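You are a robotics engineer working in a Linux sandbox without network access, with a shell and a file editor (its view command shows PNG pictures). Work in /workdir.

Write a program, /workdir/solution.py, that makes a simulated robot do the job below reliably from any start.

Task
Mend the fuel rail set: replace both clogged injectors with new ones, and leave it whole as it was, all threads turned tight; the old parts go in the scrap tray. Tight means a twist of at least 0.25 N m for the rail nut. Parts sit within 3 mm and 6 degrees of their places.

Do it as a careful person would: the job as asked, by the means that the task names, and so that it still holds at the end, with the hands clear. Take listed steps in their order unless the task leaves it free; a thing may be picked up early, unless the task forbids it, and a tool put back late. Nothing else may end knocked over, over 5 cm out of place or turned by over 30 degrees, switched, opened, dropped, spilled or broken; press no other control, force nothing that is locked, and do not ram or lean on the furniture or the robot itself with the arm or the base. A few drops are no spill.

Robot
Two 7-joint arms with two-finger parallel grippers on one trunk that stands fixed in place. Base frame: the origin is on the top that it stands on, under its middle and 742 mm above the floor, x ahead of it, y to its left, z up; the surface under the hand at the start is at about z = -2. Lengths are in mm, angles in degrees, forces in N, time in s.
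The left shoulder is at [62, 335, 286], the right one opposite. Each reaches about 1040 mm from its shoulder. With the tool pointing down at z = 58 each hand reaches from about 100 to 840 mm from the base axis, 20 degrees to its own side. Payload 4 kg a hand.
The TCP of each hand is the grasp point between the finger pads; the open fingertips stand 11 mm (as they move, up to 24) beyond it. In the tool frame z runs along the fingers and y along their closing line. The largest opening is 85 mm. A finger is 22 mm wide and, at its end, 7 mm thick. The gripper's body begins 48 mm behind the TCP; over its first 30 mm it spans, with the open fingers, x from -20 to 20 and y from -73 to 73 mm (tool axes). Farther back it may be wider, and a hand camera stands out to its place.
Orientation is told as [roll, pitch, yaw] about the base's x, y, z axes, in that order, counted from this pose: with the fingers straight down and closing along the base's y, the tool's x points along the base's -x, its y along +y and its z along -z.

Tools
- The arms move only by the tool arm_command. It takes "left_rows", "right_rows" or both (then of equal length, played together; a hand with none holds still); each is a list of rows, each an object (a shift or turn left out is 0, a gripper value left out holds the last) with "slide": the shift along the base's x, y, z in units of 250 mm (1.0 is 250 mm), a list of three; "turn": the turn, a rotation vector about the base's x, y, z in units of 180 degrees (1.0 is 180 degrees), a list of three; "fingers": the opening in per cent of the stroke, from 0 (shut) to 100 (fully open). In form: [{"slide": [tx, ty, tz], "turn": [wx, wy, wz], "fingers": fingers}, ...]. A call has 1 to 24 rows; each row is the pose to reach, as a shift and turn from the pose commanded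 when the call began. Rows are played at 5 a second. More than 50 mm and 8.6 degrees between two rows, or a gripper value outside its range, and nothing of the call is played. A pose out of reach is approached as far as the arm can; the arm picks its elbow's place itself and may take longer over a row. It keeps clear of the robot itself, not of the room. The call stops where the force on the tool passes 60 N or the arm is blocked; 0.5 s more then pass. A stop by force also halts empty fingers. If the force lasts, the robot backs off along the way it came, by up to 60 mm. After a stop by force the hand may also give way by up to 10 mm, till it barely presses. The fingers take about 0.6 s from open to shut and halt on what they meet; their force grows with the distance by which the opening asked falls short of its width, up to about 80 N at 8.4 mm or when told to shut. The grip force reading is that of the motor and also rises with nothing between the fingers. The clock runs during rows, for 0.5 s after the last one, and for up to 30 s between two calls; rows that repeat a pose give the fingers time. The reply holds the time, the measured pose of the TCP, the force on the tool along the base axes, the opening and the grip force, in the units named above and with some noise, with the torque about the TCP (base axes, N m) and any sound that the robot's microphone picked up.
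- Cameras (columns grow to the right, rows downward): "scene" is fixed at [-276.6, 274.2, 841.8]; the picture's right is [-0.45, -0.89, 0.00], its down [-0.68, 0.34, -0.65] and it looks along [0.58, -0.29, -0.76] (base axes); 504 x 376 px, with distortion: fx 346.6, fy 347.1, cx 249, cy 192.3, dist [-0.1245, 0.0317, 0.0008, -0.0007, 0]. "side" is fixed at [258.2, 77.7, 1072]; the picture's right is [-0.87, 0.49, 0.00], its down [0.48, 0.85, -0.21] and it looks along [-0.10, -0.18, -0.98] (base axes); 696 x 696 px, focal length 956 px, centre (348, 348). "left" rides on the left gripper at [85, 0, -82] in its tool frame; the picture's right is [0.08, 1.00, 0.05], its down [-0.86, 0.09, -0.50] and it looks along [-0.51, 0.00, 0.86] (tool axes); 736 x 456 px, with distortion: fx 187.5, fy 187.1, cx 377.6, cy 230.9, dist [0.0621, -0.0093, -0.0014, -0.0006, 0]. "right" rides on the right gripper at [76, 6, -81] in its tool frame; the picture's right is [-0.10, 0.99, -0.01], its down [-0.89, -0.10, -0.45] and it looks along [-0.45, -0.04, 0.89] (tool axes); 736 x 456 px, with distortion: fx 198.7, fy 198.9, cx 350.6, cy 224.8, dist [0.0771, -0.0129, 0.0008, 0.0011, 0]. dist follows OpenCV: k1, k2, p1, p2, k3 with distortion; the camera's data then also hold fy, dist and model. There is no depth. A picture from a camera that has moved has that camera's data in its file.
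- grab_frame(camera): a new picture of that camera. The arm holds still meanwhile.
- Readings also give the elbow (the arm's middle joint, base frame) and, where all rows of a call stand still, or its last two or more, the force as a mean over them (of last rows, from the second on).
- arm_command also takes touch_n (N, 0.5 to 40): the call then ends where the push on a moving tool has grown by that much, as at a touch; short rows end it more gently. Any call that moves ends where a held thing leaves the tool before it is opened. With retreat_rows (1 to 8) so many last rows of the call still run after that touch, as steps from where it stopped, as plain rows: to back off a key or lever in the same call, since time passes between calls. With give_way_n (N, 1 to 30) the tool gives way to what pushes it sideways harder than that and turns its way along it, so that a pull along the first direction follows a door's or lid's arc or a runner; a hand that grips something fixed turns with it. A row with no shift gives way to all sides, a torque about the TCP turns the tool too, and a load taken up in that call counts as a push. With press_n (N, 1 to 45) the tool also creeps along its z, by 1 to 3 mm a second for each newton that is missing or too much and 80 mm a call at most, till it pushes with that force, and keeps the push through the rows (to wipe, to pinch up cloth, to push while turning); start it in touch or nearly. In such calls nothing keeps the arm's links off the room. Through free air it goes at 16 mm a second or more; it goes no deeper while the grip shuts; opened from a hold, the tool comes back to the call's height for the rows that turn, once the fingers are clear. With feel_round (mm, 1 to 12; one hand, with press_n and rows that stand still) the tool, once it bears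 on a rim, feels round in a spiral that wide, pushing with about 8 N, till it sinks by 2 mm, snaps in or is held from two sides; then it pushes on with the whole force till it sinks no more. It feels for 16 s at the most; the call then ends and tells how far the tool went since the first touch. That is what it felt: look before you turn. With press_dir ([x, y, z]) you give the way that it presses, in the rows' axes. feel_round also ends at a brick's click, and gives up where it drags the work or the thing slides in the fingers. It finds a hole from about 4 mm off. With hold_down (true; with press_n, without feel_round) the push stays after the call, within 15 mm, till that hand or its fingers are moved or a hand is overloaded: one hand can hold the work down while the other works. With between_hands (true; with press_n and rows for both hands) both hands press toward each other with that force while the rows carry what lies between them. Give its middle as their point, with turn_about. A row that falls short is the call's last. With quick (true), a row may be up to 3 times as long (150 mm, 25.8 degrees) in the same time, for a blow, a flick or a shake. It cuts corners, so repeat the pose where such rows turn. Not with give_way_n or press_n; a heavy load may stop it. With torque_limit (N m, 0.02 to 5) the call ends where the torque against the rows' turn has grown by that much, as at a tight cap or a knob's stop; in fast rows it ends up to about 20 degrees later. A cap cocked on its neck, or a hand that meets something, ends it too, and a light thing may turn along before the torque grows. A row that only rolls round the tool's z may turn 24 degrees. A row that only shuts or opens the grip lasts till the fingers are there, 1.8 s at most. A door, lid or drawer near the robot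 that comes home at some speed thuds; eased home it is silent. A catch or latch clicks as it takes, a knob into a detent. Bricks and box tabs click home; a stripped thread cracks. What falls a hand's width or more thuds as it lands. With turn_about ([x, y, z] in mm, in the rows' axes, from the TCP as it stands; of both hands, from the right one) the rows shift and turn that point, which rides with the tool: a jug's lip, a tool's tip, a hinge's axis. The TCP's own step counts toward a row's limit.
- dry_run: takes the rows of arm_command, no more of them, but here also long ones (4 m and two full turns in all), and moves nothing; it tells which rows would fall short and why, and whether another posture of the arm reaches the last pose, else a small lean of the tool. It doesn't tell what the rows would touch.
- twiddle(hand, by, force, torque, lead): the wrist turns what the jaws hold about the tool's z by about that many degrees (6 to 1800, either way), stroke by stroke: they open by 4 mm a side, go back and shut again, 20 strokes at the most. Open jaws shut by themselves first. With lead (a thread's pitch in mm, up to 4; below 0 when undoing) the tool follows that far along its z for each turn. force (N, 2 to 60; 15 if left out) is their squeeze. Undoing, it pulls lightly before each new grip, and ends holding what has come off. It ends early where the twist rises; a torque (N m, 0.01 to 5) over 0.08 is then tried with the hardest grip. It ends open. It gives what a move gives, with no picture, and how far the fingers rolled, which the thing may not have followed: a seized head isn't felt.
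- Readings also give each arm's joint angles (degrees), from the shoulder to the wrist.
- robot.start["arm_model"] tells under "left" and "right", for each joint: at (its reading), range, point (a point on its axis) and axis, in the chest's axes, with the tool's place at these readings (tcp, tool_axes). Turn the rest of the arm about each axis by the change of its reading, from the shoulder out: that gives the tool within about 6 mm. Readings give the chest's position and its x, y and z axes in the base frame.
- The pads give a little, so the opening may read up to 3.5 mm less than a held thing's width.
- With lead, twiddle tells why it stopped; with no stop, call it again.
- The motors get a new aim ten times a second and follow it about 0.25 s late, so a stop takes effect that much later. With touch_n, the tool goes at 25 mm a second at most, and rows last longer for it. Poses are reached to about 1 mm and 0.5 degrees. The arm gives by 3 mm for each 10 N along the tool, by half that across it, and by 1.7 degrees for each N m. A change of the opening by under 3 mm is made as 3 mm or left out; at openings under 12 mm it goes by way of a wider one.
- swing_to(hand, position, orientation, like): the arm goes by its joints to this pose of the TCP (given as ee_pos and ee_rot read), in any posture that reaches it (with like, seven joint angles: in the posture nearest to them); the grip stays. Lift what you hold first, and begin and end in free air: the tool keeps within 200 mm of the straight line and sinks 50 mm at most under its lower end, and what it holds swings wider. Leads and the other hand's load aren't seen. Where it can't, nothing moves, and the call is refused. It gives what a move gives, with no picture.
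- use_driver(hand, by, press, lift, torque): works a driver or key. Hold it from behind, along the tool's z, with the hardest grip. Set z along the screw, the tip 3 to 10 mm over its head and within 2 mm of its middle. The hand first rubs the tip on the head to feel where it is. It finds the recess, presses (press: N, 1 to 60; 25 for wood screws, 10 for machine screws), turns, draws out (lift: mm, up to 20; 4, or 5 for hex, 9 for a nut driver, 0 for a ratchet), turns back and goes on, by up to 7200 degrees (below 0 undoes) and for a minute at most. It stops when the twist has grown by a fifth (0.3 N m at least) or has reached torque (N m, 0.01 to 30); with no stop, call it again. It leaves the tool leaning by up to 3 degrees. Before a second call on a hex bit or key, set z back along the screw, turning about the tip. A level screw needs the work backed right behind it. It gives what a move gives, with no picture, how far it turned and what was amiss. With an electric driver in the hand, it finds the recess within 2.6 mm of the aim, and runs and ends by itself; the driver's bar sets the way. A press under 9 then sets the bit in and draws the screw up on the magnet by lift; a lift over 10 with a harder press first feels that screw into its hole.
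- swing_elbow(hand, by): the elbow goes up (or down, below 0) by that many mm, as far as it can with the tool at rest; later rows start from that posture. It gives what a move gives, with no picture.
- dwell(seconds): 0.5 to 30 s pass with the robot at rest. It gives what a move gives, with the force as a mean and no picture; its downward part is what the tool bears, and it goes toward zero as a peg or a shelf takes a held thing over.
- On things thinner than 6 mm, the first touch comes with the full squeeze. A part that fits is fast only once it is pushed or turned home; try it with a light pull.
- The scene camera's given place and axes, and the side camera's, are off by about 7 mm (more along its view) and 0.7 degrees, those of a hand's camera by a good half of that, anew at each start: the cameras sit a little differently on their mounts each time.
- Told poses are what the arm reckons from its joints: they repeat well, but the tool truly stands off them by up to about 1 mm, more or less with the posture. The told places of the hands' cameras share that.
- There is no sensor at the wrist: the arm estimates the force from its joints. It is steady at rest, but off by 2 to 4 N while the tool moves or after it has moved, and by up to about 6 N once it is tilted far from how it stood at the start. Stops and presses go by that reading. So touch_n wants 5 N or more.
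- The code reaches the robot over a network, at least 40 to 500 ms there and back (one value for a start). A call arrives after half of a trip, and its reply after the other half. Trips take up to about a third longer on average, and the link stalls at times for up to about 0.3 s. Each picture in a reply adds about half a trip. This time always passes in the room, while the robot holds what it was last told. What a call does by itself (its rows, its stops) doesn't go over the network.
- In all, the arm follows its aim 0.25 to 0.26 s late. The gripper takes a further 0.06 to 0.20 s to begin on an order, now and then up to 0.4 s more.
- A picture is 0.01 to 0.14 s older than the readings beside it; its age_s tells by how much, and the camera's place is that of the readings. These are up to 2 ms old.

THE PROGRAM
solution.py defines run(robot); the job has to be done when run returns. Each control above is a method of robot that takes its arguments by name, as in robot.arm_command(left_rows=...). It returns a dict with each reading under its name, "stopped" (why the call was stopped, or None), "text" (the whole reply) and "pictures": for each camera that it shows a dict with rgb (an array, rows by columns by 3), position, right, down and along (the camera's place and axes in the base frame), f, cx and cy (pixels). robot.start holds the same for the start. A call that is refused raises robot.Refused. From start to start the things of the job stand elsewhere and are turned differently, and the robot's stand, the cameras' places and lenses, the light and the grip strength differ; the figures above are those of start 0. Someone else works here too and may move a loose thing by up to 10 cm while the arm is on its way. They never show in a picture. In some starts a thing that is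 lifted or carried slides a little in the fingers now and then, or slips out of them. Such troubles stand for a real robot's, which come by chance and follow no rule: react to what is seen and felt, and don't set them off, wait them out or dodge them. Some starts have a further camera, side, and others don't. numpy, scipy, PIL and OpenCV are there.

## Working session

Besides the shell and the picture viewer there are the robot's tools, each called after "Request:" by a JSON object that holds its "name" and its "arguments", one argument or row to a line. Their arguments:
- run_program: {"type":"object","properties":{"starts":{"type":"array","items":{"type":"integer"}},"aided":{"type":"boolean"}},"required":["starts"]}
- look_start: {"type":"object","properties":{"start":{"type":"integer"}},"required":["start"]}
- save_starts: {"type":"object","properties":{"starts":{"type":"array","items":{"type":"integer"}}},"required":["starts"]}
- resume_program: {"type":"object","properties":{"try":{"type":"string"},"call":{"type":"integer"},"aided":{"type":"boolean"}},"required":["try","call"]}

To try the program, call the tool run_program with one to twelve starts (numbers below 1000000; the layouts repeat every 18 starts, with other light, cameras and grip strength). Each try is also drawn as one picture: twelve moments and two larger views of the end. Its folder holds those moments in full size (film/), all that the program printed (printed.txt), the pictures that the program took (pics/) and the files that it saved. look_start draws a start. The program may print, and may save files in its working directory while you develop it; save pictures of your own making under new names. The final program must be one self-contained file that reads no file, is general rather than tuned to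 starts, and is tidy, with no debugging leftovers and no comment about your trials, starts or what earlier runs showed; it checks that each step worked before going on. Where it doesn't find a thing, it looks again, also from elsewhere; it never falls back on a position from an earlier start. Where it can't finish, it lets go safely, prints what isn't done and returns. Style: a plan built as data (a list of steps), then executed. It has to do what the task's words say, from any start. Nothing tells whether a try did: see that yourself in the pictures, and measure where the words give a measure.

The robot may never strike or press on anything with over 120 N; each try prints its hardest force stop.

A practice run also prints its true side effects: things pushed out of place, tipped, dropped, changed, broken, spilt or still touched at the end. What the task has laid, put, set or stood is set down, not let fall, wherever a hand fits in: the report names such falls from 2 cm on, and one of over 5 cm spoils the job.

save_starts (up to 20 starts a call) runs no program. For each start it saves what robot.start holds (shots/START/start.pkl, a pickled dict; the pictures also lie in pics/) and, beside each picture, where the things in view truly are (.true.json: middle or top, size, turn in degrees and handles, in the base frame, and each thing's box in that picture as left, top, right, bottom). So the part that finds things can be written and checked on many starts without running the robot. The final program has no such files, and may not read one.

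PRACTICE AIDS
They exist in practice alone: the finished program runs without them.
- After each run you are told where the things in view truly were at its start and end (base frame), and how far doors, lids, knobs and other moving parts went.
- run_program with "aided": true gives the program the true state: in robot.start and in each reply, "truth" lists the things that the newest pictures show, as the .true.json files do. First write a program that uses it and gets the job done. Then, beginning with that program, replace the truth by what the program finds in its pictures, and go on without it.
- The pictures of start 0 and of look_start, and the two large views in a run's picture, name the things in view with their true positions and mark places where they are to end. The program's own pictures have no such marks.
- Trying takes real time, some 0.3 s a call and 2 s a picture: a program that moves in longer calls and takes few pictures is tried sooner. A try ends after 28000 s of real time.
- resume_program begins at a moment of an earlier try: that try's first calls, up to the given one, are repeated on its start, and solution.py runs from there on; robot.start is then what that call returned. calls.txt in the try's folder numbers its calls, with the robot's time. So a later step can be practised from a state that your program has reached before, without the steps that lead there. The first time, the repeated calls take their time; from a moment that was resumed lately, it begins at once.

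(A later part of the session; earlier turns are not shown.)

```bash
cd /workdir/dev; cat src/a_geometry.py src/b_robot_model.py; cat lib.py; cat t45.py t47.py; cat dbg.py e24.py mk.sh ed.py
```

```text
"""Mends the fuel rail set: nuts and rail off, clogged injectors out, new ones in, rail and nuts back on.

Lengths are in mm and angles in degrees. Part sizes are nominal; the set's own scale is measured.
"""
import contextlib
import copy
import functools
import itertools
from dataclasses import dataclass, replace

import cv2
import numpy as np
from scipy.ndimage import map_coordinates
from scipy.optimize import least_squares
from scipy.spatial import ConvexHull
from scipy.spatial.transform import Rotation

# ---------------------------------------------------------------- geometry

X, Y, Z = np.eye(3)
ORIGIN = np.zeros(3)
DOWN = np.diag([-1.0, 1.0, -1.0])


class Trouble(Exception):
    """A step has not worked."""


class NoRoom(Trouble):
    """No arm can get to a place; nothing has been touched."""


def norm(v):
    return np.linalg.norm(v, axis=-1)


def unit(v):
    return np.asarray(v, float) / np.maximum(norm(v), 1e-12)[..., None]


def turn(vector):
    """The rotation by a rotation vector in degrees."""
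    return cv2.Rodrigues(np.radians(np.asarray(vector, float)))[0]


def turn_vector(axes):
    return Rotation.from_matrix(axes).as_rotvec(degrees=True)


def heading(v):
    return np.degrees(np.arctan2(v[1], v[0]))


def angle_between(a, b):
    return np.degrees(np.arccos(np.clip(unit(a) @ unit(b), -1, 1)))


def wrap(angle):
    return (angle + 180) % 360 - 180


def axes_from(z, x):
    """Axes with this z, and with x as near to the given one as can be."""
    z = unit(z)
    x = unit(x - z * (x @ z))
    return np.column_stack([x, np.cross(z, x), z])


def tilted(axes, tilt):
    """The axes turned the shortest way until their z is at this angle to the vertical."""
    return turn(unit(np.cross(axes[:, 2], Z)) * (angle_between(axes[:, 2], Z) - tilt)) @ axes


@dataclass(frozen=True, eq=False)
class Pose:
    """A place and three axes (columns). Calling it maps points out of its frame."""
    at: np.ndarray
    axes: np.ndarray

    def __call__(self, points):
        return np.asarray(points, float) @ self.axes.T + self.at

    def __matmul__(self, other):
        return Pose(self(other.at), self.axes @ other.axes)

    def place(self, parts, scale=1.0):
        return [self(part * scale) for part in parts]

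    def local(self, points):
        return (np.asarray(points, float) - self.at) @ self.axes

    def inverse(self):
        return Pose(self.local(ORIGIN), self.axes.T)

    def moved(self, shift):
        return Pose(self.at + shift, self.axes)

    def turned(self, vector):
        return Pose(self.at, turn(vector) @ self.axes)

    def backed(self, distance):
        """Drawn back along its own z."""
        return self.moved(-distance * self.axes[:, 2])

    def way_to(self, other):
        """The shift and the rotation vector that lead to another pose."""
        return other.at - self.at, turn_vector(other.axes @ self.axes.T)

    def nudged(self, change):
        """Shifted by change[:3] and turned by change[3:6], both in its own axes."""
        return Pose(self(change[:3]), self.axes @ turn(change[3:6]))


def upright(at, yaw=0.0):
    return Pose(np.asarray(at, float), turn(Z * yaw))


def from_above(at, facing):
    """The pose of a tool that points down, with its camera toward this heading."""
    return Pose(np.asarray(at, float), axes_from(-Z, turn(Z * facing) @ X))


def box(xs, ys, zs):
    return np.array(list(itertools.product(xs, ys, zs)), float)


def lathe(*rings, sides=24):
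    """The vertices of rings (z, radius) round the z axis."""
    a = np.arange(sides) * 2 * np.pi / sides
    return np.vstack([np.column_stack([r * np.cos(a), r * np.sin(a), np.full(sides, z)]) for z, r in rings])


def rod(start, end, radius):
    along = np.subtract(end, start, dtype=float)
    pose = Pose(np.asarray(start, float), axes_from(along, np.eye(3)[abs(along).argmin()]))
    return pose(lathe((0, radius), (norm(along), radius), sides=12))


def wireframe(parts, spacing):
    """Points along the edges and face diagonals of convex parts."""
    points = []
    for part in parts:
        edges = {edge for face in ConvexHull(part).simplices for edge in itertools.combinations(sorted(face), 2)}
        points += [part] + [np.linspace(part[a], part[b], int(norm(part[a] - part[b]) / spacing) + 2)[1:-1]
                            for a, b in edges]
    return np.vstack(points)


class Solid:
    """Convex parts, given by their vertices and grown by margins, to which distances can be measured."""

    def __init__(self, parts, margins=0.0):
        self.parts = list(parts)
        margins = np.broadcast_to(margins, len(self.parts))[:, None]
        self.faces = [np.unique(ConvexHull(part).equations.round(5), axis=0) - margin * (0, 0, 0, 1)
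                      for part, margin in zip(self.parts, margins)]
        self.lows = np.array([part.min(0) for part in self.parts]) - margins
        self.highs = np.array([part.max(0) for part in self.parts]) + margins

    def clearance(self, points, enough=60.0):
        """The least distance of the points, negative inside; off edges and corners it errs on the short side."""
        points = np.ascontiguousarray(points.T)
        apart = np.maximum(self.lows - points.max(1), points.min(1) - self.highs).max(1)
        for k in np.argsort(apart):
            if apart[k] >= enough:
                break
            outside = np.maximum(self.lows[k, :, None] - points, points - self.highs[k, :, None]).max(0)
            near = outside < enough
            beyond = (self.faces[k][:, :3] @ points[:, near] + self.faces[k][:, 3:]).max(0)
            enough = np.maximum(beyond, outside[near]).min(initial=enough)
        return float(enough)
# ---------------------------------------------------------------- the robot's shape

OPEN = 85.3
SHOULDER = np.array([60.0, 330.0, 285.6])
UPPER_ARM, FOREARM, HAND_LENGTH = 420.8, 314.4, 309.5
JOINTS_EASY = np.array([(-120, 120), (-60, 90), (-1, 1), (25, 134), (-100, 100), (28, 100), (-110, 110)])
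JOINTS_POSSIBLE = np.array([(-165, 165), (-110, 120), (-2, 2), (10, 142), (-150, 150), (12, 113), (-150, 150)])
JOINT_LEVERS = np.array([1, 1, 0, 0.8, 0.5, 0.6, 0.25])
WRIST_PARTS = [lathe((-135, 40), (-350, 50), sides=12), box((30, 74), (-47, 47), (-170, -133)),
               box((30, 115), (-24, 24), (-128, -68))]
STAND_PARTS = ([lathe((-15, 60), (135, 60)), box((-115, 0), (-36, 36), (85, 135)),
                rod((-20, 0, 100), (-100, 0, 750), 32)]
               + [part + SHOULDER * (1, side, 0) for side in (-1, 1)
                  for part in (box((-52, 52), (-52, 52), (-15, 6)), lathe((0, 48), (200, 48), (250, 58), (335, 58)))])


def fingertip(gap):
    """How far the fingertips stand beyond the TCP at this opening."""
    return np.sqrt(57.15 ** 2 - (gap / 2 - 5.4) ** 2) - 32.3


def gripper_parts(gap):
    """The gripper as convex parts in the tool frame."""
    h, t = gap / 2, fingertip(gap)
    knuckle = box((-13.5, 13.5), (h + 21, h + 31), (t - 55, t - 46))
    hinge = box((-19.5, 19.5), (h + 1, h + 13), (t - 50, t - 39))
    finger = [box((-11, 11), (h, h + 7), (t - 38, t)),
              box((-7.5, 7.5), (h + 6, h + 14), (t - 42, t - 5)),
              np.vstack([knuckle, hinge * (0.7, 1, 1)]),
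              np.vstack([knuckle, box((-13.5, 13.5), (50, 63 + h / 8), (-68 - h / 2, -60 - h / 2))]),
              np.vstack([hinge, box((-19.5, 19.5), (7, 19), (-83, -72))])]
    return finger + [part * (1, -1, 1) for part in finger] + [lathe((-56, 30), (-73, 40), (-135, 40), sides=12)]


@functools.lru_cache(maxsize=None)
def hand_points(gap):
    """Points all over the gripper, its camera and the wrist, in the tool frame."""
    return np.vstack([wireframe(gripper_parts(gap), 12), wireframe(WRIST_PARTS, 30)])


def joints_for(side, tool):
    """The joint angles that give a tool pose with the elbow up (side: 1 left, -1 right)."""
    wrist = tool.backed(HAND_LENGTH).at - SHOULDER * (1, side, 1)
    bend = np.arccos(np.clip((wrist @ wrist - UPPER_ARM ** 2 - FOREARM ** 2) / (2 * UPPER_ARM * FOREARM), -1, 1))
    lean = np.arctan2(norm(wrist[:2]), wrist[2])
    lean -= np.arctan2(FOREARM * np.sin(bend), UPPER_ARM + FOREARM * np.cos(bend))
    m = (turn(Z * heading(wrist)) @ turn(Y * np.degrees(lean + bend))).T @ tool.axes * (-1, -1, 1)
    rest = [lean, 0, bend, side * np.arctan2(m[1, 2], m[0, 2]), np.arccos(np.clip(m[2, 2], -1, 1)),
            side * np.arctan2(m[2, 1], -m[2, 0])]
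    return np.array([-side * heading(wrist), *np.degrees(rest)])


def tool_for(side, joints):
    """The inverse of joints_for."""
    upper = turn(Z * -side * joints[0]) @ turn(Y * joints[1])
    fore = upper @ turn(Y * joints[3])
    axes = fore @ turn(Z * side * joints[4]) @ turn(Y * joints[5]) @ turn(Z * (side * joints[6] + 180))
    wrist = SHOULDER * (1, side, 1) + UPPER_ARM * upper[:, 2] + FOREARM * fore[:, 2]
    return Pose(wrist + HAND_LENGTH * axes[:, 2], axes)


def elbow_for(side, tool):
    joints = joints_for(side, tool)
    return SHOULDER * (1, side, 1) + turn(Z * -side * joints[0]) @ turn(Y * joints[1]) @ (UPPER_ARM * Z)


def strain(side, tool):
    """0 for an easy posture, 1 more for each joint that is close to its end, infinite out of reach."""
    shares = ((joints_for(side, tool)[:, None] - JOINTS_EASY) / (JOINTS_POSSIBLE - JOINTS_EASY)).max(1).clip(0)
    return np.inf if shares.max() > 1 else float(shares @ shares)
import glob as _g
for _f in sorted(_g.glob('/workdir/dev/src/[a-y]*.py')): exec(compile(open(_f).read(),_f,'exec'))
np.set_printoptions(precision=2,suppress=True,linewidth=200)
from mont import mont
def vzoom(view, at, size=80, px=400, up=(0,0,1), parts=(), covers=(), hulls=(), pts=(), gain=1.0, img=None):
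    at=np.asarray(at,float); eye=view.camera.at; v=at-eye; D=norm(v); v=v/D
    r=unit(np.cross(v,up)); d=np.cross(v,r); g=(np.arange(px)-px/2+.5)/px*size
    uv=view.project(at+g[None,:,None]*r+g[:,None,None]*d).astype(np.float32)
    src=np.clip(view.rgb[...,::-1]*gain,0,255).astype(np.uint8) if img is None else img
    im=cv2.remap(src,uv[...,0],uv[...,1],cv2.INTER_CUBIC)
    def pp(P):
        c=(np.asarray(P,float)-eye)@np.array([r,d,v]).T; return c[:,:2]/np.maximum(c[:,2:],1)*D/size*px+px/2-.5
    if len(parts):
        w,n=outline(view,parts,covers)
        for p in pp(w@np.vstack(parts)): cv2.circle(im,tuple((p*16).astype(int)),12,(0,0,255),-1,cv2.LINE_AA,4)
    for h in hulls: cv2.polylines(im,[cv2.convexHull((pp(h)*16).astype(np.int32))],True,(0,255,255),1,cv2.LINE_AA,4)
    if len(pts):
        for p in pp(pts): cv2.circle(im,tuple((p*16).astype(int)),24,(255,0,255),-1,cv2.LINE_AA,4)
    return im
def fixed(p): return View(p,camera_of(p))
import pickle
def loadview(f, corr=None):
    d=pickle.load(open(f,'rb')); p=dict(d['pic']); p['rgb']=cv2.imdecode(p['rgb'],1)
    v=View(p,camera_of(p)@(corr or Pose(*d['corr']))); v.mount=Pose(*d['mount']); v.tool=camera_of(p)@v.mount.inverse(); v=v.without([v.tool(x) for x in gripper_parts(d['gap'])])
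    v.d=d; v.pic=p; v.tag=d['tag']; v.hand=d['hand']; v.gap=d['gap']; v.file=f
    return v
def views(run): return [loadview(f) for f in sorted(_g.glob(f'/workdir/runs/{run}/v*.pkl'))]
def rtruth(run): return pickle.load(open(f'/workdir/runs/{run}/truth.pkl','rb'))
def vortho(v,z=0,x=(-150,750),y=(-800,800),mm=3,img=None):
    P=np.stack(np.broadcast_arrays(np.arange(x[1],x[0],-mm)[:,None],np.arange(y[1],y[0],-mm)[None],z),-1).astype(float); uv=v.project(P).astype(np.float32)
    src=np.clip(v.rgb[...,::-1]*v.clear[...,None],0,255).astype(np.uint8) if img is None else img
    return cv2.remap(src,uv[...,0],uv[...,1],cv2.INTER_LINEAR)
def bgr(v): return np.clip(v.rgb[...,::-1],0,255).astype(np.uint8)
SURV=['015_start2']+['016_start%d'%i for i in (0,3,7,9,13,16)]

def armparts(v):
    out=[]
    for n in ('left','right'):
        h=Hand.__new__(Hand); h.name=n; h.side=1 if n=='left' else -1; h.shoulder=SHOULDER*(1,h.side,1); h.readings=v.d['readings']; h.held=None
        out+=h.parts() if n!=v.hand else h.arm_parts()
    return out
def survey(r,tags=('start','rest','inner','front')): return [v.without(armparts(v)+STAND_PARTS) for v in views(r) if v.tag in tags]
def tfix(r):
    T=rtruth(r); N=sorted([np.array(t['centre']) for t in T if t['name']=='rail nut'],key=lambda p:-p[1]); s=norm((N[1]-N[0])[:2])/316
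    rail=[t for t in T if t['name']=='fuel rail'][0]
    return upright([*((N[0]+N[1])/2)[:2],rail['centre'][2]-123*s],heading(N[1]-N[0])),s
def seatedparts(F,s): return [p for x in SEATS for p in (F@upright(np.array([x,0,SEAT_HEIGHT])*s)).place(INJECTOR_BODY,s)]
def flat(v,P,a,b,ra,rb,s,k=8,step=5,gain=1.3):
    A=np.arange(ra[0]*k,ra[1]*k)/k; B=np.arange(rb[1]*k,rb[0]*k,-1)/k
    uv=v.project(P(s*(A[None,:,None]*np.array(a)+B[:,None,None]*np.array(b)))).astype(np.float32)
    im=cv2.remap(np.clip(v.rgb[...,::-1]*gain,0,255).astype(np.uint8),uv[...,0],uv[...,1],cv2.INTER_CUBIC); g=im.copy()
    for i,x in enumerate(A):
        if x%step==0: cv2.line(g,(i,0),(i,len(B)),(0,255,255),1)
    for i,x in enumerate(B):
        if x%step==0: cv2.line(g,(0,i),(len(A),i),(0,255,255),1)
    im=cv2.addWeighted(im,.85,g,.15,0)
    for i,x in enumerate(A):
        if x%(2*step)==0: cv2.putText(im,str(int(x)),(i+1,10),0,.35,(0,0,255))
    for i,x in enumerate(B):
        if x%(2*step)==0: cv2.putText(im,str(int(x)),(1,i-1),0,.35,(0,0,255))
    return im
def V(run,n): return loadview(f'/workdir/runs/{run}/v{n:03d}.pkl')
def meta(run): return [(int(f[-7:-4]),pickle.load(open(f,'rb'))) for f in sorted(_g.glob(f'/workdir/runs/{run}/v*.pkl'))]
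def runs(p): return [f.split('/')[-1] for f in sorted(_g.glob(f'/workdir/runs/{p}_start*'))]
def sel(p,who='',tag=''): return [V(r,n) for r in runs(p) for n,d in meta(r) if who in d['who'] and tag in (d['tag'] or '')]
def held(v): return v.tool@Pose(*v.d['held'][v.hand][1])
def scale(v): return v.d['bench'][1]
def frame(v): return Pose(*v.d['bench'][0])
def label(im,v,t=''): cv2.putText(im,v.file.split('/')[-2].replace('_start',' s')+' '+v.file[-7:-4]+' '+t,(3,13),0,.45,(0,255,255)); return im
def near(v,p,kind=''): return min((t for t in v.d['truth'] if 'centre' in t and kind in t['name']),key=lambda t:norm(p-t['centre']),default=None)
def show(ims,cols): mont(ims,'/workdir/v/a.jpg',cols); print('shown',len(ims))
def bench_of(r):
    import os
    f='/tmp/bench_%s.pkl'%r
    if not os.path.exists(f): pickle.dump(Bench([v.without(armparts(v)+STAND_PARTS) for v in (V(r,n) for n in range(1,9))]),open(f,'wb'))
    return pickle.load(open(f,'rb'))
def sync(b,d):
    b.frame=Pose(*d['bench'][0]); b.scale=d['bench'][1]
    for t,(_,p),l in zip(b.things,d['bench'][2],d.get('lost') or [0]*9): t.pose=Pose(*p); t.scale=b.scale; t.lost=l
def pairs(r,kind='nut'):
    M=meta(r); skip=False
    for (n,d),(m,e) in zip(M,M[1:]):
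        if skip: skip=False; continue
        if kind in (d['tag'] or '') and 'look_at' in d['who'].split('<') and 'look_at' in e['who'].split('<') and e['truth']:
            skip=True; vs=[V(r,n),V(r,m)]; table=frame(vs[0]).at[2]
            class T: pass
            sg=[]
            for v in vs: t=T(); t.camera=v.tool; sg.append((t,v.tool.backed(-100).at))
            place=crossing(sg); far=norm(place-vs[0].tool.at)>200
            if angle_between(vs[0].tool.axes[:,2],vs[1].tool.axes[:,2])<5:
                t=vs[0].tool; place=t.at+t.axes[:,2]*(table+10-t.at[2])/t.axes[2,2]; far=norm(place-t.at)>200
            yield n,[v.without(armparts(v)) for v in vs],place,far,e
def worker_at(r,n):
    from truth import start
    class Rb:
        class Refused(Exception): pass
        def dry_run(s,**k): return dict(text='every row is in reach')
    b=bench_of(r); v=V(r,n); sync(b,v.d); rb=Rb(); rb.start=start(0); w=Worker(rb); w.bench=b; w.hands[0].readings.update(v.d['readings'])
    for h in w.hands:
        h.aim=h.pose
        if h.name==v.hand: h.mount=v.mount
    return w
from lib import *
ims=[]
for r,n in (('030_start101',54),('030_start102',42)):
    vs=[V(r,n),V(r,n+1)]; giver=vs[1]; exp=held(giver); s=scale(giver); inj=Injector(exp,s,False)
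    vs=[vs[0].without(vs[1].tool.place(gripper_parts(vs[1].gap))),vs[1].without(vs[0].tool.place(gripper_parts(vs[0].gap)))]
    fits=[inj.fit(vs,exp.moved(4*w)) for w in (ORIGIN,X,-X,Y,-Y,Z,-Z)]; P,m=max(fits,key=lambda f:f[1])
    g0=giver.tool.inverse()@exp; g=giver.tool.inverse()@P
    print(r,m,g0.at,g0.axes[:,2],g.at,g.axes[:,2],g0.way_to(g))
    for v in vs:
        for Q in (exp,P):
            ims.append(label(vzoom(v,inj.middle(exp),110,400,up=giver.tool.axes[:,1],parts=inj.parts(Q)),V(r,n)))
show(ims,4)
from lib import *
r='030_start101'; w=worker_at(r,60); b=w.bench; t=b.spares[1]; print([ (x.name,x.pose.at,x.lost) for x in b.things]); print(t.pose.at,t.pose.axes[:,2])
parts=w.surroundings(t); rows=[]
for h in w.hands:
    for g in t.grasps(b.table):
        poses=[g.tool.backed(d) for d in (0,20,40)]; st=max(strain(h.side,p) for p in poses); gap=g.width+PLAY
        room=h.gauge(Solid(parts),gap); rm=min(map(room,poses))
        if rm>-6: rows.append((-rm,h.name,g.hold,round(g.width),g.tool.at,g.tool.axes[:,2],round(heading(g.tool.axes[:,0])),st,joints_for(h.side,g.tool).round(),int(np.argmin([room(poses[0],Solid([p])) for p in parts]))))
for x in sorted(rows,key=lambda x:x[0])[:14]: print(*x)

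# ---- dev instrumentation
import builtins as _b, pickle as _p, time as _t, sys as _s
np.set_printoptions(precision=2, suppress=True, linewidth=220)
_log = open('log.txt', 'w'); _S = dict(t=0, n=0, calls=0, truth=None)
def log(*a): _b.print('%6.1f #%d' % (_S['t'], _S['calls']), *a, file=_log, flush=True)
def print(*a): log('PRINT', *a); _b.print(*a)
def _who(k=2):
    f = _s._getframe(k); names = []
    while f and len(names) < 3:
        if not f.f_code.co_name.startswith(('_', '<')) and f.f_code.co_name not in ('command',): names.append(f.f_code.co_name)
        f = f.f_back
    return '<'.join(names)
def _rd(r): return {k: x for k, x in r.items() if k.startswith(('left_', 'right_'))}
class _Spy:
    def __init__(s, r): s.r = r; s.start = r.start; s.Refused = r.Refused; _S['truth'] = r.start.get('truth'); [p.update(readings=_rd(r.start)) for p in r.start['pictures'].values()]
    def __getattr__(s, n):
        def _f(**k):
            r = getattr(s.r, n)(**k); _S['calls'] += 1; _S['t'] = r.get('t', _S['t'])
            if n == 'grab_frame':
                _S['truth'] = r.get('truth'); r['pictures'][k['camera']]['readings'] = _rd(_S['w'].hands[0].readings); return r
            if n == 'dry_run':
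                if 'every row' not in r['text']: log('   dry', _who(), r['text'][:200].replace('\n', ' | '))
                return r
            for h in ('left', 'right'):
                if h + '_rows' in k or k.get('hand') == h:
                    extra = [l[:110] for l in r['text'].split('\n') if not l.startswith(('left_', 'right_', 'chest', 't:', 'left joints', 'right joints'))]
                    log('  ', h[0].upper(), _who(), np.array(r[h + '_ee_pos']), np.array(r[h + '_ee_rot']), 'g', r[h + '_finger_gap'], 'F', np.round(r[h + '_contact_force']).astype(int), 'T', r[h + '_wrist_torque'][2], 'q', np.round(r[h + '_joint angles']).astype(int), *extra)
            return r
        return _f
_view = Hand.look
def _pp(P): return P and (P.at, P.axes)
def _saving_view(self, picture=None):
    picture = picture or self.robot.grab_frame(camera=self.name)['pictures'][self.name]
    v = _view(self, picture); _S['n'] += 1; w = _S.get('w')
    d = dict(picture); d['rgb'] = cv2.imencode('.png', np.asarray(picture['rgb']))[1]
    _p.dump(dict(pic=d, hand=self.name, gap=self.gap, mount=_pp(self.mount), corr=_pp(self.correction), who=_who(), tag=_S.get('tag'), truth=_S['truth'], call=_S['calls'],
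                 held={h.name: (h.held.name, _pp(h.grip)) for h in (w.hands if w else []) if h.held}, bench=w and w.bench and (_pp(w.bench.frame), w.bench.scale, [(t.name, _pp(t.pose)) for t in w.bench.things]), lost=w and w.bench and [t.lost for t in w.bench.things],
                 readings=picture['readings']), open('v%03d.pkl' % _S['n'], 'wb'))
    log('   view', _S['n'], self.name, _who())
    return v
def look(self, picture=None): return _saving_view(self, picture)
Hand.look = look
def _cmp(thing, pose):
    if pose is None: return 'NONE'
    kind = thing.name.split()[-1]
    c = pose(np.array({'nut': (0, 0, 7.5), 'rail': (0, 0, 23), 'injector': (0, -5, 32)}[kind]) * thing.scale)
    T = [t for t in _S['truth'] or [] if t['name'].endswith(kind)]
    out = '%s yaw %.1f tilt %.1f' % (c.round(1), heading(pose.axes[:, 0]), angle_between(pose.axes[:, 2], Z))
    if T: t = min(T, key=lambda t: norm(c - t['centre'])); out += ' | err %s yaw %s tilt %s' % ((c - t['centre']).round(1), t['yaw'], t['tilt'])
    return out
def _watch(cls, name):
    f = getattr(cls, name)
    def _g(self, *a, **k):
        t = _t.process_time(); _S['deep'] = _S.get('deep', 0) + 1
        try: r = f(self, *a, **k)
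        finally: _S['deep'] -= 1
        if _S['deep']: return r
        if name == 'fit_in_hand':
            h = _s._getframe(1).f_locals.get('taker') or _s._getframe(1).f_locals.get('self')
            log('SEE', self.name, name, _cmp(self, h.pose @ r), 'grip', r.at.round(1), 'chg', *[x.round(1) for x in a[1].way_to(r)], 'cpu %.1f' % (_t.process_time() - t))
        else: log('SEE', self.name, name, 'match %.2f' % r[1], _cmp(self, r[0]), 'cpu %.1f' % (_t.process_time() - t))
        return r
    setattr(cls, name, _g)
for _c in Thing.__subclasses__(): _watch(_c, 'find'); _watch(_c, 'fit'); _watch(_c, 'fit_in_hand')
def _step(title, f):
    def _g(w, *a):
        _S['w'] = w; _S['tag'] = title; log('STEP', title); return f(w, *a)
    return _g
_las = look_at_seat
def look_at_seat(w, inj):
    _las(w, inj); log('SEE seat', _cmp(inj, inj.pose), 'home yaw %.1f' % heading(inj.home.axes[:, 0]))
_run = run
def run(robot):
    PLAN[:] = [(t, _step(t, f), *a) for t, f, *a in PLAN]
    try: _run(_Spy(robot))
    except Exception:
        import traceback; log('CRASH', traceback.format_exc()); _b.print('CRASH', traceback.format_exc()[-400:])
def run(robot):
    robot.start['pictures'] = robot.grab_frame(camera='left')['pictures']; h = Hand(robot, 'left', dict(robot.start))
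    def yaw():
        T = [t for t in robot.grab_frame(camera='left').get('truth', []) if t['name'] == 'rail nut']
        return min(T, key=lambda t: norm(h.pose.at - t['centre']))['yaw'] if T else None
    def tz(): return h.read('wrist_torque')[2]
    def probe(shut, angle=-25):
        h.set_gap(shut); s = h.roll(angle, torque_limit=0.6); a = tz(); g = h.gap; h.set_gap(29 if not shut else 40); return '%.2f%s(%.1f)' % (a - tz(), '!' * s, g)
    _b.print('loaded', *[probe(0) for _ in range(10)], yaw()); h.roll(250)
    _b.print('free', *[probe(33) for _ in range(10)], yaw()); h.roll(250)
    for step in (11, 23):
        h.set_gap(0); h.roll(-250, step=step, torque_limit=0.6); h.set_gap(33); _b.print(step, yaw()); h.roll(250)
    h.set_gap(0); h.roll(-250, step=23); h.set_gap(33); _b.print('no limit', yaw()); h.roll(250)
    _b.print('loaded', *[probe(0, -19) for _ in range(12)], yaw())
#!/bin/bash
# mk.sh [experiment.py] : builds solution.py with instrumentation
cd /workdir/dev; (for f in src/[a-z]*.py; do cat $f; echo; echo; done; cat dbg.py $@) > ../solution.py; python3 -c "compile(open('/workdir/solution.py').read(),'s','exec')"; date
def sub(f,a,b):
    p=f if f.startswith('/') or '.py' in f and '_' not in f[:2] else 'src/'+f; s=open(p).read(); assert s.count(a)>=1,(f,a); open(p,'w').write(s.replace(a,b,1))
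def cut(f,a,b,new):
    """replace from the start of a up to (not including) b"""
    p='src/'+f; s=open(p).read(); i=s.index(a); j=s.index(b,i+1) if b else len(s); open(p,'w').write(s[:i]+new+s[j:])
```

```bash
cd /workdir/dev; cat mock.py mall.sh; sed -n '/^def align/,/^def /p' src/c_views.py
```

```text
"""kinematic dry run of the plan: planner + python errors only"""
import glob,sys,time,pickle
for _f in sorted(glob.glob('/workdir/dev/src/[a-y]*.py')): exec(compile(open(_f).read(),_f,'exec'))
from truth import truth,start
np.set_printoptions(precision=1,suppress=True,linewidth=200)
G=dict(v=False)
def caller(n=2): return sys._getframe(n)
def local(name):
    f=sys._getframe(1)
    while f and name not in f.f_locals: f=f.f_back
    return f and f.f_locals[name]
class R:
    class Refused(Exception): pass
    def __init__(s,i):
        s.start=start(i%18); s.r={k:v for k,v in s.start.items() if k!='pictures'}; s.t=0; s.notes=[]
        s.p={n:Pose(np.array(s.r[n+'_ee_pos']),Rotation.from_euler('xyz',s.r[n+'_ee_rot'],degrees=True).as_matrix()@DOWN) for n in ('left','right')}
    def put(s,n,p):
        sd=1 if n=='left' else -1; s.p[n]=p
        s.r.update({n+'_ee_pos':p.at,n+'_ee_rot':Rotation.from_matrix(p.axes@DOWN).as_euler('xyz',degrees=True),n+'_joint angles':joints_for(sd,p),n+'_elbow':elbow_for(sd,p),'stopped':None,'text':'heard: snap'}); return dict(s.r)
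    def arm_command(s,**k):
        for n in ('left','right'):
            if n+'_rows' in k:
                rows=k[n+'_rows']; assert 1<=len(rows)<=24,len(rows); s.t+=len(rows)/5+.8; p0=last=s.p[n]
                for r in rows:
                    p=p0.moved(np.multiply(r.get('slide',ORIGIN),250)).turned(np.multiply(r.get('turn',ORIGIN),180)); a,b=last.way_to(p); last=p
                    assert norm(a)<=50 and (norm(b)<=8.6 or norm(b)<=24 and norm(np.cross(b,p.axes[:,2]))<.5),(a,b)
                    if 'fingers' in r: s.r[n+'_finger_gap']=r['fingers']*.85 or local('width') or local('grasp').width; s.t+=.6
                return s.put(n,p)
    def dry_run(s,**k): return dict(text='every row is in reach')
    def swing_to(s,hand,position,orientation,like):
        s.t+=10; s.notes.append('SWING(%s)'%local('title')); return s.put(hand,Pose(np.array(position),Rotation.from_euler('xyz',orientation,degrees=True).as_matrix()@DOWN))
    def swing_elbow(s,**k): s.notes.append('ELBOW'); return dict(s.r)
    def twiddle(s,**k): s.t+=12; return dict(s.r,stopped='torque asked')
class FV:
    def __init__(s,h): s.camera=h.pose@h.mount; s.clear=1
    def without(s,p): return s
    def seen_from(s,p): return s
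Hand.look=lambda s,p=None:FV(s); Hand.calibrate=lambda *a:0; Hand.take_picture=lambda s:0
def feel(s,v,*a,**k):
    c=caller().f_code.co_name; L=caller().f_locals
    d={'park':18,'lower_home':L.get('above'),'take_off_nut':0,'unscrew':0}.get(c)
    s.shift(v if d is None else unit(v)*d,3); return d is not None
Hand.feel=feel; Hand.push=property(lambda s:G.get('push',0)); Hand.is_held_down=lambda s:caller().f_code.co_name not in('take_off_nut','unscrew')
_shift=Hand.shift
def shift(s,v,*a,**k):
    c=caller().f_code.co_name
    if c=='press': G['push']=30*(v[2]<0); s.snapped=True; return False
    return _shift(s,v,*a,**k)
Hand.shift=shift
_roll=Hand.roll
def roll(s,*a,**k): _roll(s,*a,**k); return 'torque_limit' in k and caller().f_code.co_name=='turn_down' and local('_')>1900
Hand.roll=roll
def find(s,*a):
    if isinstance(s,Nut) and s.mounted: return upright(s.pose.at),1.
    return s.pose,1.
for c in (Nut,Rail,Injector): c.find=find; c.fit=lambda s,v,p:(p,1.)
Thing.fit_in_hand=lambda s,v,g:g; align=lambda v,sh,sp,*a:(sh(np.zeros(len(sp))),(np.zeros(len(sp)),np.ones(3)))[1]; Injector.overlap=lambda *a:float(caller().f_code.co_name in('look_at_seat','<lambda>'))
find_tray=lambda v,t:(G['b'].tray,G['b'].tray_size)
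def binit(s,views):
    G['b']=s; i=G['i']; rng=np.random.default_rng(i); T=truth(i%18); g=lambda n:[t for t in T if t['name']==n]
    r=g('fuel rail')[0]; s.scale=sc=r['size'][0]/339; s.frame=upright([*r['centre'][:2],r['centre'][2]-123*sc],r['yaw']); z=s.table
    s.rail=Rail(s.spot(0,RAIL_HEIGHT),sc); s.nuts=[Nut(s.spot(x,NUT_HEIGHT),sc) for x in STUDS]; s.studs=[n.pose.at for n in s.nuts]; s.seated=[Injector(s.spot(x,SEAT_HEIGHT),sc) for x in SEATS]
    l=min(g('leaflet'),key=lambda t:t['centre'][0]); s.leaflet=(upright([*l['centre'][:2],z],l['yaw'])@upright(-l['size'][1]/2*Y))(LEAFLET*(l['size'][0]/2+35,1,1))
    s.clogged_seats=sorted(int(np.argmin([norm(x.middle()-t['centre']) for x in s.seated])) for t in g('clogged injector'))
    if len(s.clogged_seats)<2 or i>=18: s.clogged_seats=sorted(rng.choice(4,2,False))
    t=g('scrap tray')[0]; s.tray=upright([*t['centre'][:2],z],t['yaw']); s.tray_size=np.array(t['size'])/(2,2,1); s.holder=s.spot(-rng.uniform(250,290),0).place(HOLDER,sc)
    def lying(c):
        A=turn(Z*rng.uniform(0,360))@turn(Y*90)@turn(Z*rng.choice((10,170))); return Pose(np.array([*c[:2],z+9.9*sc])-A[:,2]*32*sc,A)
    s.spares=[]; s.things=[s.rail,*s.nuts,*s.seated]
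    for t in [t for t in g('port injector') if t['centre'][2]<55]:
        S=Solid(s.parts([])+STAND_PARTS)
        while True:
            c=t['centre'] if i<18 else s.frame((rng.uniform(-375,86),rng.uniform(-176,164),0))
            P=max([lying(c) for _ in range(12 if i<18 else 1)],key=lambda P:min(3,S.clearance(np.vstack(P.place(INJECTOR,sc)))))
            if i<18 or S.clearance(np.vstack(P.place(INJECTOR,sc)))>2: break
        if i<18 and t['tilt']<20: P=upright([*t['centre'][:2],z],t['yaw'])
        s.spares.append(Injector(P,sc,False)); s.things.append(s.spares[-1])
    s.chart=Chart((60,700),(-620,620),z,5); s.bare=(abs(s.frame.local(s.chart.points)[...,:2])<(550,380)).all(2)
    if glob.glob('/tmp/bare_%d.pkl'%(i%18)): s.bare=pickle.load(open('/tmp/bare_%d.pkl'%(i%18),'rb'))
Bench.__init__=binit
_ch=cheapest
def cheapest(options,room_of,*a):
    b=_ch(options,room_of,*a); c=[o[0] for o in options if o[1] is b][0]; f=caller(); f=f.f_back if f.f_code.co_name=='choose' else f
    G['log'].append('%s %s c%.1f r%.0f %s'%(f.f_code.co_name,b[0].name[0] if isinstance(b[0],Hand) else '',c,room_of(b),b[-1].hold if isinstance(b[-1],Grasp) else ''))
    if G['v']: print('     ',G['log'][-1],(b[1][0] if isinstance(b[0],Hand) else b[0]).at,round(angle_between((b[1][0] if isinstance(b[0],Hand) else b[0]).axes[:,2],-Z)))
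    if isinstance(b[-1],Grasp) and b[-1].hold!='top' and f.f_locals.get('keep'): G['r'].notes.append('%s:%s r%.0f'%(b[0].name[0],b[-1].hold,room_of(b)))
    if f.f_code.co_name=='choose_tray_place' and f.f_back.f_code.co_name=='scrap_injector': G['r'].notes.append('T%s%d'%(b[0].name[0],round(angle_between(b[1][0].axes[:,2],-Z))))
    return b
exec(open('/workdir/dev/mock_extra.py').read())
if __name__=='__main__':
    G['v']=len(sys.argv)==2
    for i in map(int,sys.argv[1:]):
        r=R(i); G.update(i=i,log=[],r=r); t=time.time(); print(i,end=' ',flush=True); run(r); print('      sim %.0f cpu %.0f'%(r.t,time.time()-t),*r.notes,flush=True)
a=${1:-0}; n=${2:-18}; export OMP_NUM_THREADS=1 OPENBLAS_NUM_THREADS=1
(python3 mock.py $(seq $a $((a+n/2-1))) > /tmp/m1 2>&1 &  python3 mock.py $(seq $((a+n/2)) $((a+n-1))) > /tmp/m2 2>&1; wait); cat /tmp/m1 /tmp/m2 | grep -v "^Trouble\|^Not done" | sed -z 's/The fuel rail set is mended.\n */ok /g' | cut -c1-200
def align(views, shape, spreads, reaches=(6, 4, 3, 2.5, 2.5)):
    """Fits a shape's outlines to the edges in the views.

    shape(x) lists (tint, parts, covers); each x is expected within its spread of zero.
    Returns x and, for each outline, the share of it that then lies on an edge.
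    """
    spreads = np.array(spreads, float)
    x = np.zeros(len(spreads))
    shares = np.zeros(len(shape(x)))
    for reach in reaches:
        shapes = [shape(x)] + [shape(x + step) for step in np.diag(spreads * 1e-3)]
        slopes, misses, strengths, owners = [], [], [], []
        for (k, (tint, parts, covers)), view in itertools.product(enumerate(shapes[0]), views):
            weights, normals = outline(view, parts, covers)
            if len(weights) < 4:
                continue
            pixels = view.project(weights @ np.array([np.vstack(version[k][1]) for version in shapes]))
            edges, strength = find_edges(view, tint, pixels[0], normals, reach)
            slopes.append(((pixels[1:] - pixels[0]) * normals).sum(2).T * 1e3)
            misses.append(((edges - pixels[0]) * normals).sum(1))
            strengths.append(np.clip(strength / max(np.percentile(strength, 60), 8.0), 0, 1))
            owners += [k] * len(weights)
        if not slopes:
            break
        slopes, misses, strengths = np.vstack(slopes), np.concatenate(misses), np.concatenate(strengths)
        change = np.zeros(len(x))
        for slack in np.geomspace(reach / 2, reach / 6, 5):
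            weighted = slopes.T * strengths ** 2 / (1 + ((misses - slopes @ change) / slack) ** 2)
            change = np.linalg.solve(weighted @ slopes + np.eye(len(x)), weighted @ misses - x / spreads)
        x = x + change * spreads
        on_edge = (abs(misses - slopes @ change) < 1.0) & (strengths > 0.35)
        shares = np.bincount(owners, on_edge, len(shares)) / np.maximum(np.bincount(owners, None, len(shares)), 1)
    return x, shares


def overlap(views, tint, parts, covers=()):
```

```bash
cd /workdir/dev; grep -n "press<\|lower_home\|PRINT" ../runs/030_start103/log.txt | tail -42 | cut -c1-230; echo; grep -h "turn_down" ../runs/030_start*/log.txt | grep -i "stop" | head -3 | cut -c1-330
```

```text
306: 677.4 #316    R shift<feel<lower_home [274.4  98.8 129.7] [ -0.1   1.2 -79.1] g 12.9 F [ 0 -1  0] T 0.35 q [64 33  2 96 -2 50 40] stopped in row 10 (right hand): the force on the tool changed by as much as was asked; the comm
307: 679.3 #317    R shift<feel<lower_home [274.5  98.9 129.7] [ -0.1   1.1 -79.1] g 12.9 F [-1  0  0] T 0.18 q [64 33  1 96 -2 50 40] stopped in row 6 (right hand): the force on the tool changed by as much as was asked; the comma
308: 680.1 #318    R shift<lower_home<snap_in [274.4  98.2 137.9] [ -0.1   1.1 -79.1] g 12.9 F [ 0 -1  0] T 0.0 q [64 32  1 95 -2 51 40]
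309: 680.1 #319    view 42 right look<check_grip<lower_home
314: 686.3 #323    R shift<feel<lower_home [274.3 101.6 130. ] [  0.2  -0.2 -77.5] g 12.9 F [-1  0  2] T -0.03 q [64 34  1 94  0 52 40] stopped in row 10 (right hand): the force on the tool changed by as much as was asked; the com
315: 688.0 #324    R shift<feel<lower_home [274.4 101.7 130. ] [  0.2  -0.2 -77.5] g 12.9 F [-1  0  2] T -0.1 q [64 34  1 94  0 52 39] stopped in row 6 (right hand): the force on the tool changed by as much as was asked; the comma
316: 688.9 #325    R shift<lower_home<snap_in [274.2 101.8 136.7] [  0.3  -0.1 -77.5] g 12.9 F [0 0 0] T -0.25 q [64 33  1 94  0 53 39]
317: 688.9 #326    view 43 right look<check_grip<lower_home
320: 693.8 #328    R shift<feel<lower_home [275.3  97.7 117.7] [  0.7   1.1 -78.4] g 12.9 F [-2  1 14] T -0.1 q [64 34  1 97 -1 47 39] heard: snap
321: 694.7 #329    R shift<press<snap_in [275.3  97.7 117.7] [  0.6   1.2 -78.4] g 12.9 F [0 4 5] T -0.12 q [63 34  1 97 -1 47 39]
350: 746.1 #358 PRINT Trouble in the step 'fit the second new injector': the injector slipped out of the left hand.
380: 804.0 #389 PRINT Trouble in the step 'fit the second new injector': the injector slipped out of the right hand.
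440: 919.9 #445    view 63 left look<check_grip<lower_home
445: 927.0 #449    L shift<feel<lower_home [266.5 -40.1 117.5] [-0.7  0.1 12.3] g 12.9 F [0 1 1] T 0.0 q [ 61  29   1 108  -1  43 108] heard: snap stopped in row 14 (left hand): the force on the tool changed by as much as was aske
446: 928.7 #450    L shift<feel<lower_home [266.4 -40.  117.5] [-0.7  0.  12.3] g 12.9 F [0 0 1] T 0.02 q [ 61  29   1 108  -1  43 108] stopped in row 4 (left hand): the force on the tool changed by as much as was asked; the comma
447: 929.5 #451    L shift<press<snap_in [266.4 -40.  117.5] [-0.8  0.  12.3] g 12.9 F [-2 -2  1] T 0.08 q [ 61  29   1 108  -1  43 108]
474: 969.8 #477    view 69 left look<check_grip<lower_home
477: 975.2 #479    L shift<feel<lower_home [272.6  64.3 125.7] [ 0.   0.4 87.1] g 21.3 F [ 0  0 -1] T -0.03 q [ 35  22 -20 121  11  39  30] stopped in row 16 (left hand): the force on the tool changed by as much as was asked; the 
478: 976.8 #480    L shift<feel<lower_home [272.4  64.3 125.9] [ 0.   0.5 87.1] g 21.3 F [ 0  1 -2] T 0.05 q [ 35  21 -20 121  11  39  31] stopped in row 4 (left hand): the force on the tool changed by as much as was asked; the co
479: 977.6 #481    L shift<press<put_back_rail [272.7  64.3 125.8] [ 0.   0.6 87.1] g 21.3 F [-2  1  3] T -0.05 q [ 35  21 -20 121  11  39  30]
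480: 978.5 #482    L shift<press<put_back_rail [272.3  64.1 125.6] [ 0.   0.7 87.1] g 21.3 F [-5  1 36] T 0.17 q [ 35  21 -20 121  11  39  31]
481: 979.4 #483    L shift<press<put_back_rail [272.2  64.5 132.6] [-0.1 -0.2 87.1] g 21.3 F [ 0 -1 -2] T -0.11 q [ 36  21 -20 120  11  41  30]
482: 979.4 #483 PRINT Trouble in the step 'put the rail back': the rail is not down on its posts.
510:1028.2 #511    view 74 left look<check_grip<lower_home
514:1034.8 #514    L shift<feel<lower_home [272.2  62.3 125.5] [ 0.1  0.3 87.1] g 21.3 F [ 0 -1 -1] T 0.09 q [ 35  22 -21 121  12  39  30] stopped in row 16 (left hand): the force on the tool changed by as much as was asked; the c
515:1036.5 #515    L shift<feel<lower_home [272.1  62.3 125.4] [ 0.1  0.3 87.1] g 21.3 F [ 0 -2 -2] T -0.1 q [ 35  22 -21 121  12  39  30] stopped in row 4 (left hand): the force on the tool changed by as much as was asked; the co
516:1037.4 #516    L shift<press<put_back_rail [272.2  62.3 125.3] [ 0.1  0.4 87.2] g 21.3 F [-1 -3  2] T -0.13 q [ 35  22 -21 121  12  39  30]
517:1038.2 #517    L shift<press<put_back_rail [272.2  62.3 125.3] [ 0.1  0.4 87.2] g 21.3 F [-2 -2  8] T -0.23 q [ 35  22 -21 121  12  39  30]
518:1039.1 #518    L shift<press<put_back_rail [272.3  62.1 125.3] [ 0.1  0.5 87.3] g 21.3 F [-3 -2 10] T -0.18 q [ 35  22 -21 121  12  39  30]
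519:1040.0 #519    L shift<press<put_back_rail [272.5  62.1 125.3] [ 0.1  0.5 87.1] g 21.3 F [-3  0 11] T -0.33 q [ 35  22 -21 121  11  39  30]
520:1041.0 #520    L shift<press<put_back_rail [272.5  61.9 125.3] [ 0.1  0.6 87.2] g 21.3 F [-3 -2 16] T -0.08 q [ 35  22 -21 121  11  39  30]
521:1041.9 #521    L shift<press<put_back_rail [272.6  61.5 125.3] [ 0.1  0.6 87.2] g 21.3 F [-2 -2 20] T 0.19 q [ 35  22 -21 121  11  39  30]
522:1042.8 #522    L shift<press<put_back_rail [272.7  61.6 125.3] [ 0.   0.7 87.2] g 21.3 F [-2 -1 19] T 0.05 q [ 35  22 -21 121  11  39  30]
523:1043.6 #523    L shift<press<put_back_rail [272.7  61.4 125.3] [ 0.   0.6 87.2] g 21.3 F [-3 -2 23] T 0.11 q [ 35  22 -21 121  11  39  30]
524:1044.5 #524    L shift<press<put_back_rail [272.3  62.4 125.1] [ 0.   0.6 87.3] g 21.3 F [-2 -2  3] T -0.18 q [ 35  22 -21 121  11  39  30]
547:1077.7 #546    view 79 left look<check_grip<lower_home
551:1083.0 #549    L shift<feel<lower_home [280.3 216.5 155.9] [  0.    0.  160.3] g 23.5 F [0 0 0] T -0.11 q [ 25   6  -2 134   0  40  -8] stopped in row 10 (left hand): the force on the tool changed by as much as was asked; the 
552:1084.4 #550    L shift<feel<lower_home [280.3 216.5 155.9] [  0.    0.  160.3] g 23.5 F [0 0 1] T -0.11 q [ 25   6  -2 134   0  40  -8] stopped in row 4 (left hand): the force on the tool changed by as much as was asked; the c
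655:1326.9 #653    view 93 right look<check_grip<lower_home
658:1330.9 #655    R shift<feel<lower_home [265.6 -87.9 157.1] [   0.    -0.1 -140.1] g 23.5 F [-1 -2  1] T 0.04 q [ 55  14   7 123  -2  44  -7] stopped in row 10 (right hand): the force on the tool changed by as much as was asked
659:1332.4 #656    R shift<feel<lower_home [265.6 -87.9 157.1] [   0.    -0.1 -140.1] g 23.5 F [-1 -2  0] T 0.04 q [ 55  14   6 123  -2  44  -7] stopped in row 4 (right hand): the force on the tool changed by as much as was asked;
744:1549.4 #740 PRINT The fuel rail set is mended.

1024.8 #443    L roll<turn_down<screw_on_nut [300.3  50.3 152.2] [  -0.3    0.1 -172.5] g 22.9 F [ 0 -1  2] T -0.47 q [ 43  20  -8 114   4  46 -61] stopped in row 8 (left hand): the torque grew by the amount asked; the commanded pose is now the measured one
1038.9 #445    L meets_twist<turn_down<screw_on_nut [300.6  50.3 151.9] [  -0.3   -0.2 -173.5] g 34.4 F [-1  0  1] T -0.16 q [ 43  21  -8 114   4  46 -60] fingers rolled: 1.0 strokes: 2 stopped: the twist at the wrist rose to the torque asked for
1071.6 #463    L roll<turn_down<screw_on_nut [300.2  50.2 151.8] [  -0.4   -0.2 -114.2] g 23.2 F [0 1 1] T -0.48 q [  52   20    4  114   -2   46 -112] stopped in row 3 (left hand): the torque grew by the amount asked; the commanded pose is now the measured one
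```

```bash
cd /workdir/dev; python3 t47.py; python3 t45.py
```

```text
[('rail', array([ 445.52, -475.24,   -8.17]), False), ('nut', array([570.1 , 425.9 ,  -8.77]), False), ('nut', array([ 470.24, -375.18,   -9.32]), False), ('injector', array([112.01, -73.38,  10.86]), False), ('injector', array([282.11,  -4.35,  39.22]), False), ('injector', array([283.04, -80.43,  39.22]), False), ('injector', array([ 188.19, -106.65,    8.48]), False), ('injector', array([281.18,  71.72,  39.22]), False), ('injector', array([119.33,   2.27,   1.33]), False)]
[119.33   2.27   1.33] [-0.92  0.38  0.05]
2.458890605337068 left awkward 67 [98.01 28.36 22.48] [-0.39 -0.52 -0.76] 77 inf [  42.   51.    0.  150. -117.   47.   11.] 0
2.458890605337068 left awkward 67 [98.01 28.36 22.48] [-0.39 -0.52 -0.76] -103 inf [  42.   51.    0.  150. -117.   47. -169.] 0
2.458890605337068 right awkward 67 [98.01 28.36 22.48] [-0.39 -0.52 -0.76] 77 0.0 [ 73.  58.   0.  86. -13.  76.   7.] 0
2.458890605337068 right awkward 67 [98.01 28.36 22.48] [-0.39 -0.52 -0.76] -103 inf [  73.   58.    0.   86.  -13.   76. -173.] 0
2.557141867465546 left side 21 [108.57   3.09  22.95] [-0.4   0.31 -0.86] -18 0.0 [ 68.  48.   0. 105. -18.  56. -34.] 27
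2.557141867465546 right side 21 [108.57   3.09  22.95] [-0.4   0.31 -0.86] -18 0.07871642095931766 [ 54.  41.   0. 136. -88.  30.  12.] 27
2.5882851909594393 left side 21 [107.45  10.69  22.79] [-0.31 -0.04 -0.95] -24 0.0013435452771287935 [ 65.  37.   0. 127. -40.  27.  -4.] 27
2.5882851909594393 right side 21 [107.45  10.69  22.79] [-0.31 -0.04 -0.95] -24 0.0 [ 68.  40.   0. 120. -30.  34. -64.] 27
2.6202556627208278 left side 21 [101.67  12.92  22.24] [ 0.1  -0.21 -0.97] -20 inf [ 88.  33.   0. 143. 147.  10. 147.] 30
2.6202556627208278 right side 21 [101.67  12.92  22.24] [ 0.1  -0.21 -0.97] -20 0.043387665977892356 [  89.   40.    0.  114.   10.   38. -118.] 30
2.6672151073148562 left side 19 [114.04   0.81  22.85] [-0.4   0.31 -0.86] -18 0.0 [ 68.  48.   0. 104. -17.  57. -34.] 30
2.6672151073148562 right side 19 [114.04   0.81  22.85] [-0.4   0.31 -0.86] -18 0.061686954118087 [ 53.  41.   0. 136. -86.  30.  12.] 30
2.7054511056267856 left side 19 [118.19  -0.73  21.64] [-0.57  0.37 -0.73] 165 inf [ 62.  56.   0.  95. -21.  70. 152.] 30
2.7054511056267856 right side 19 [118.19  -0.73  21.64] [-0.57  0.37 -0.73] 165 inf [  42.   49.    0.  131.  -75.   43. -167.] 30
030_start101 0.7809801827297898 [14.32  0.   16.23] [-0.9  -0.    0.44] [ 8.78 -0.88 22.3 ] [-0.87  0.11  0.48] (array([-5.54, -0.88,  6.08]), array([-5.77,  2.98, -4.08]))
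030_start102 0.5963307588710309 [-11.66   0.    18.79] [ 1. -0. -0.] [-9.38 -1.43 25.12] [1.   0.05 0.06] (array([ 2.28, -1.43,  6.33]), array([35.75, -2.44,  3.72]))
shown 8
```

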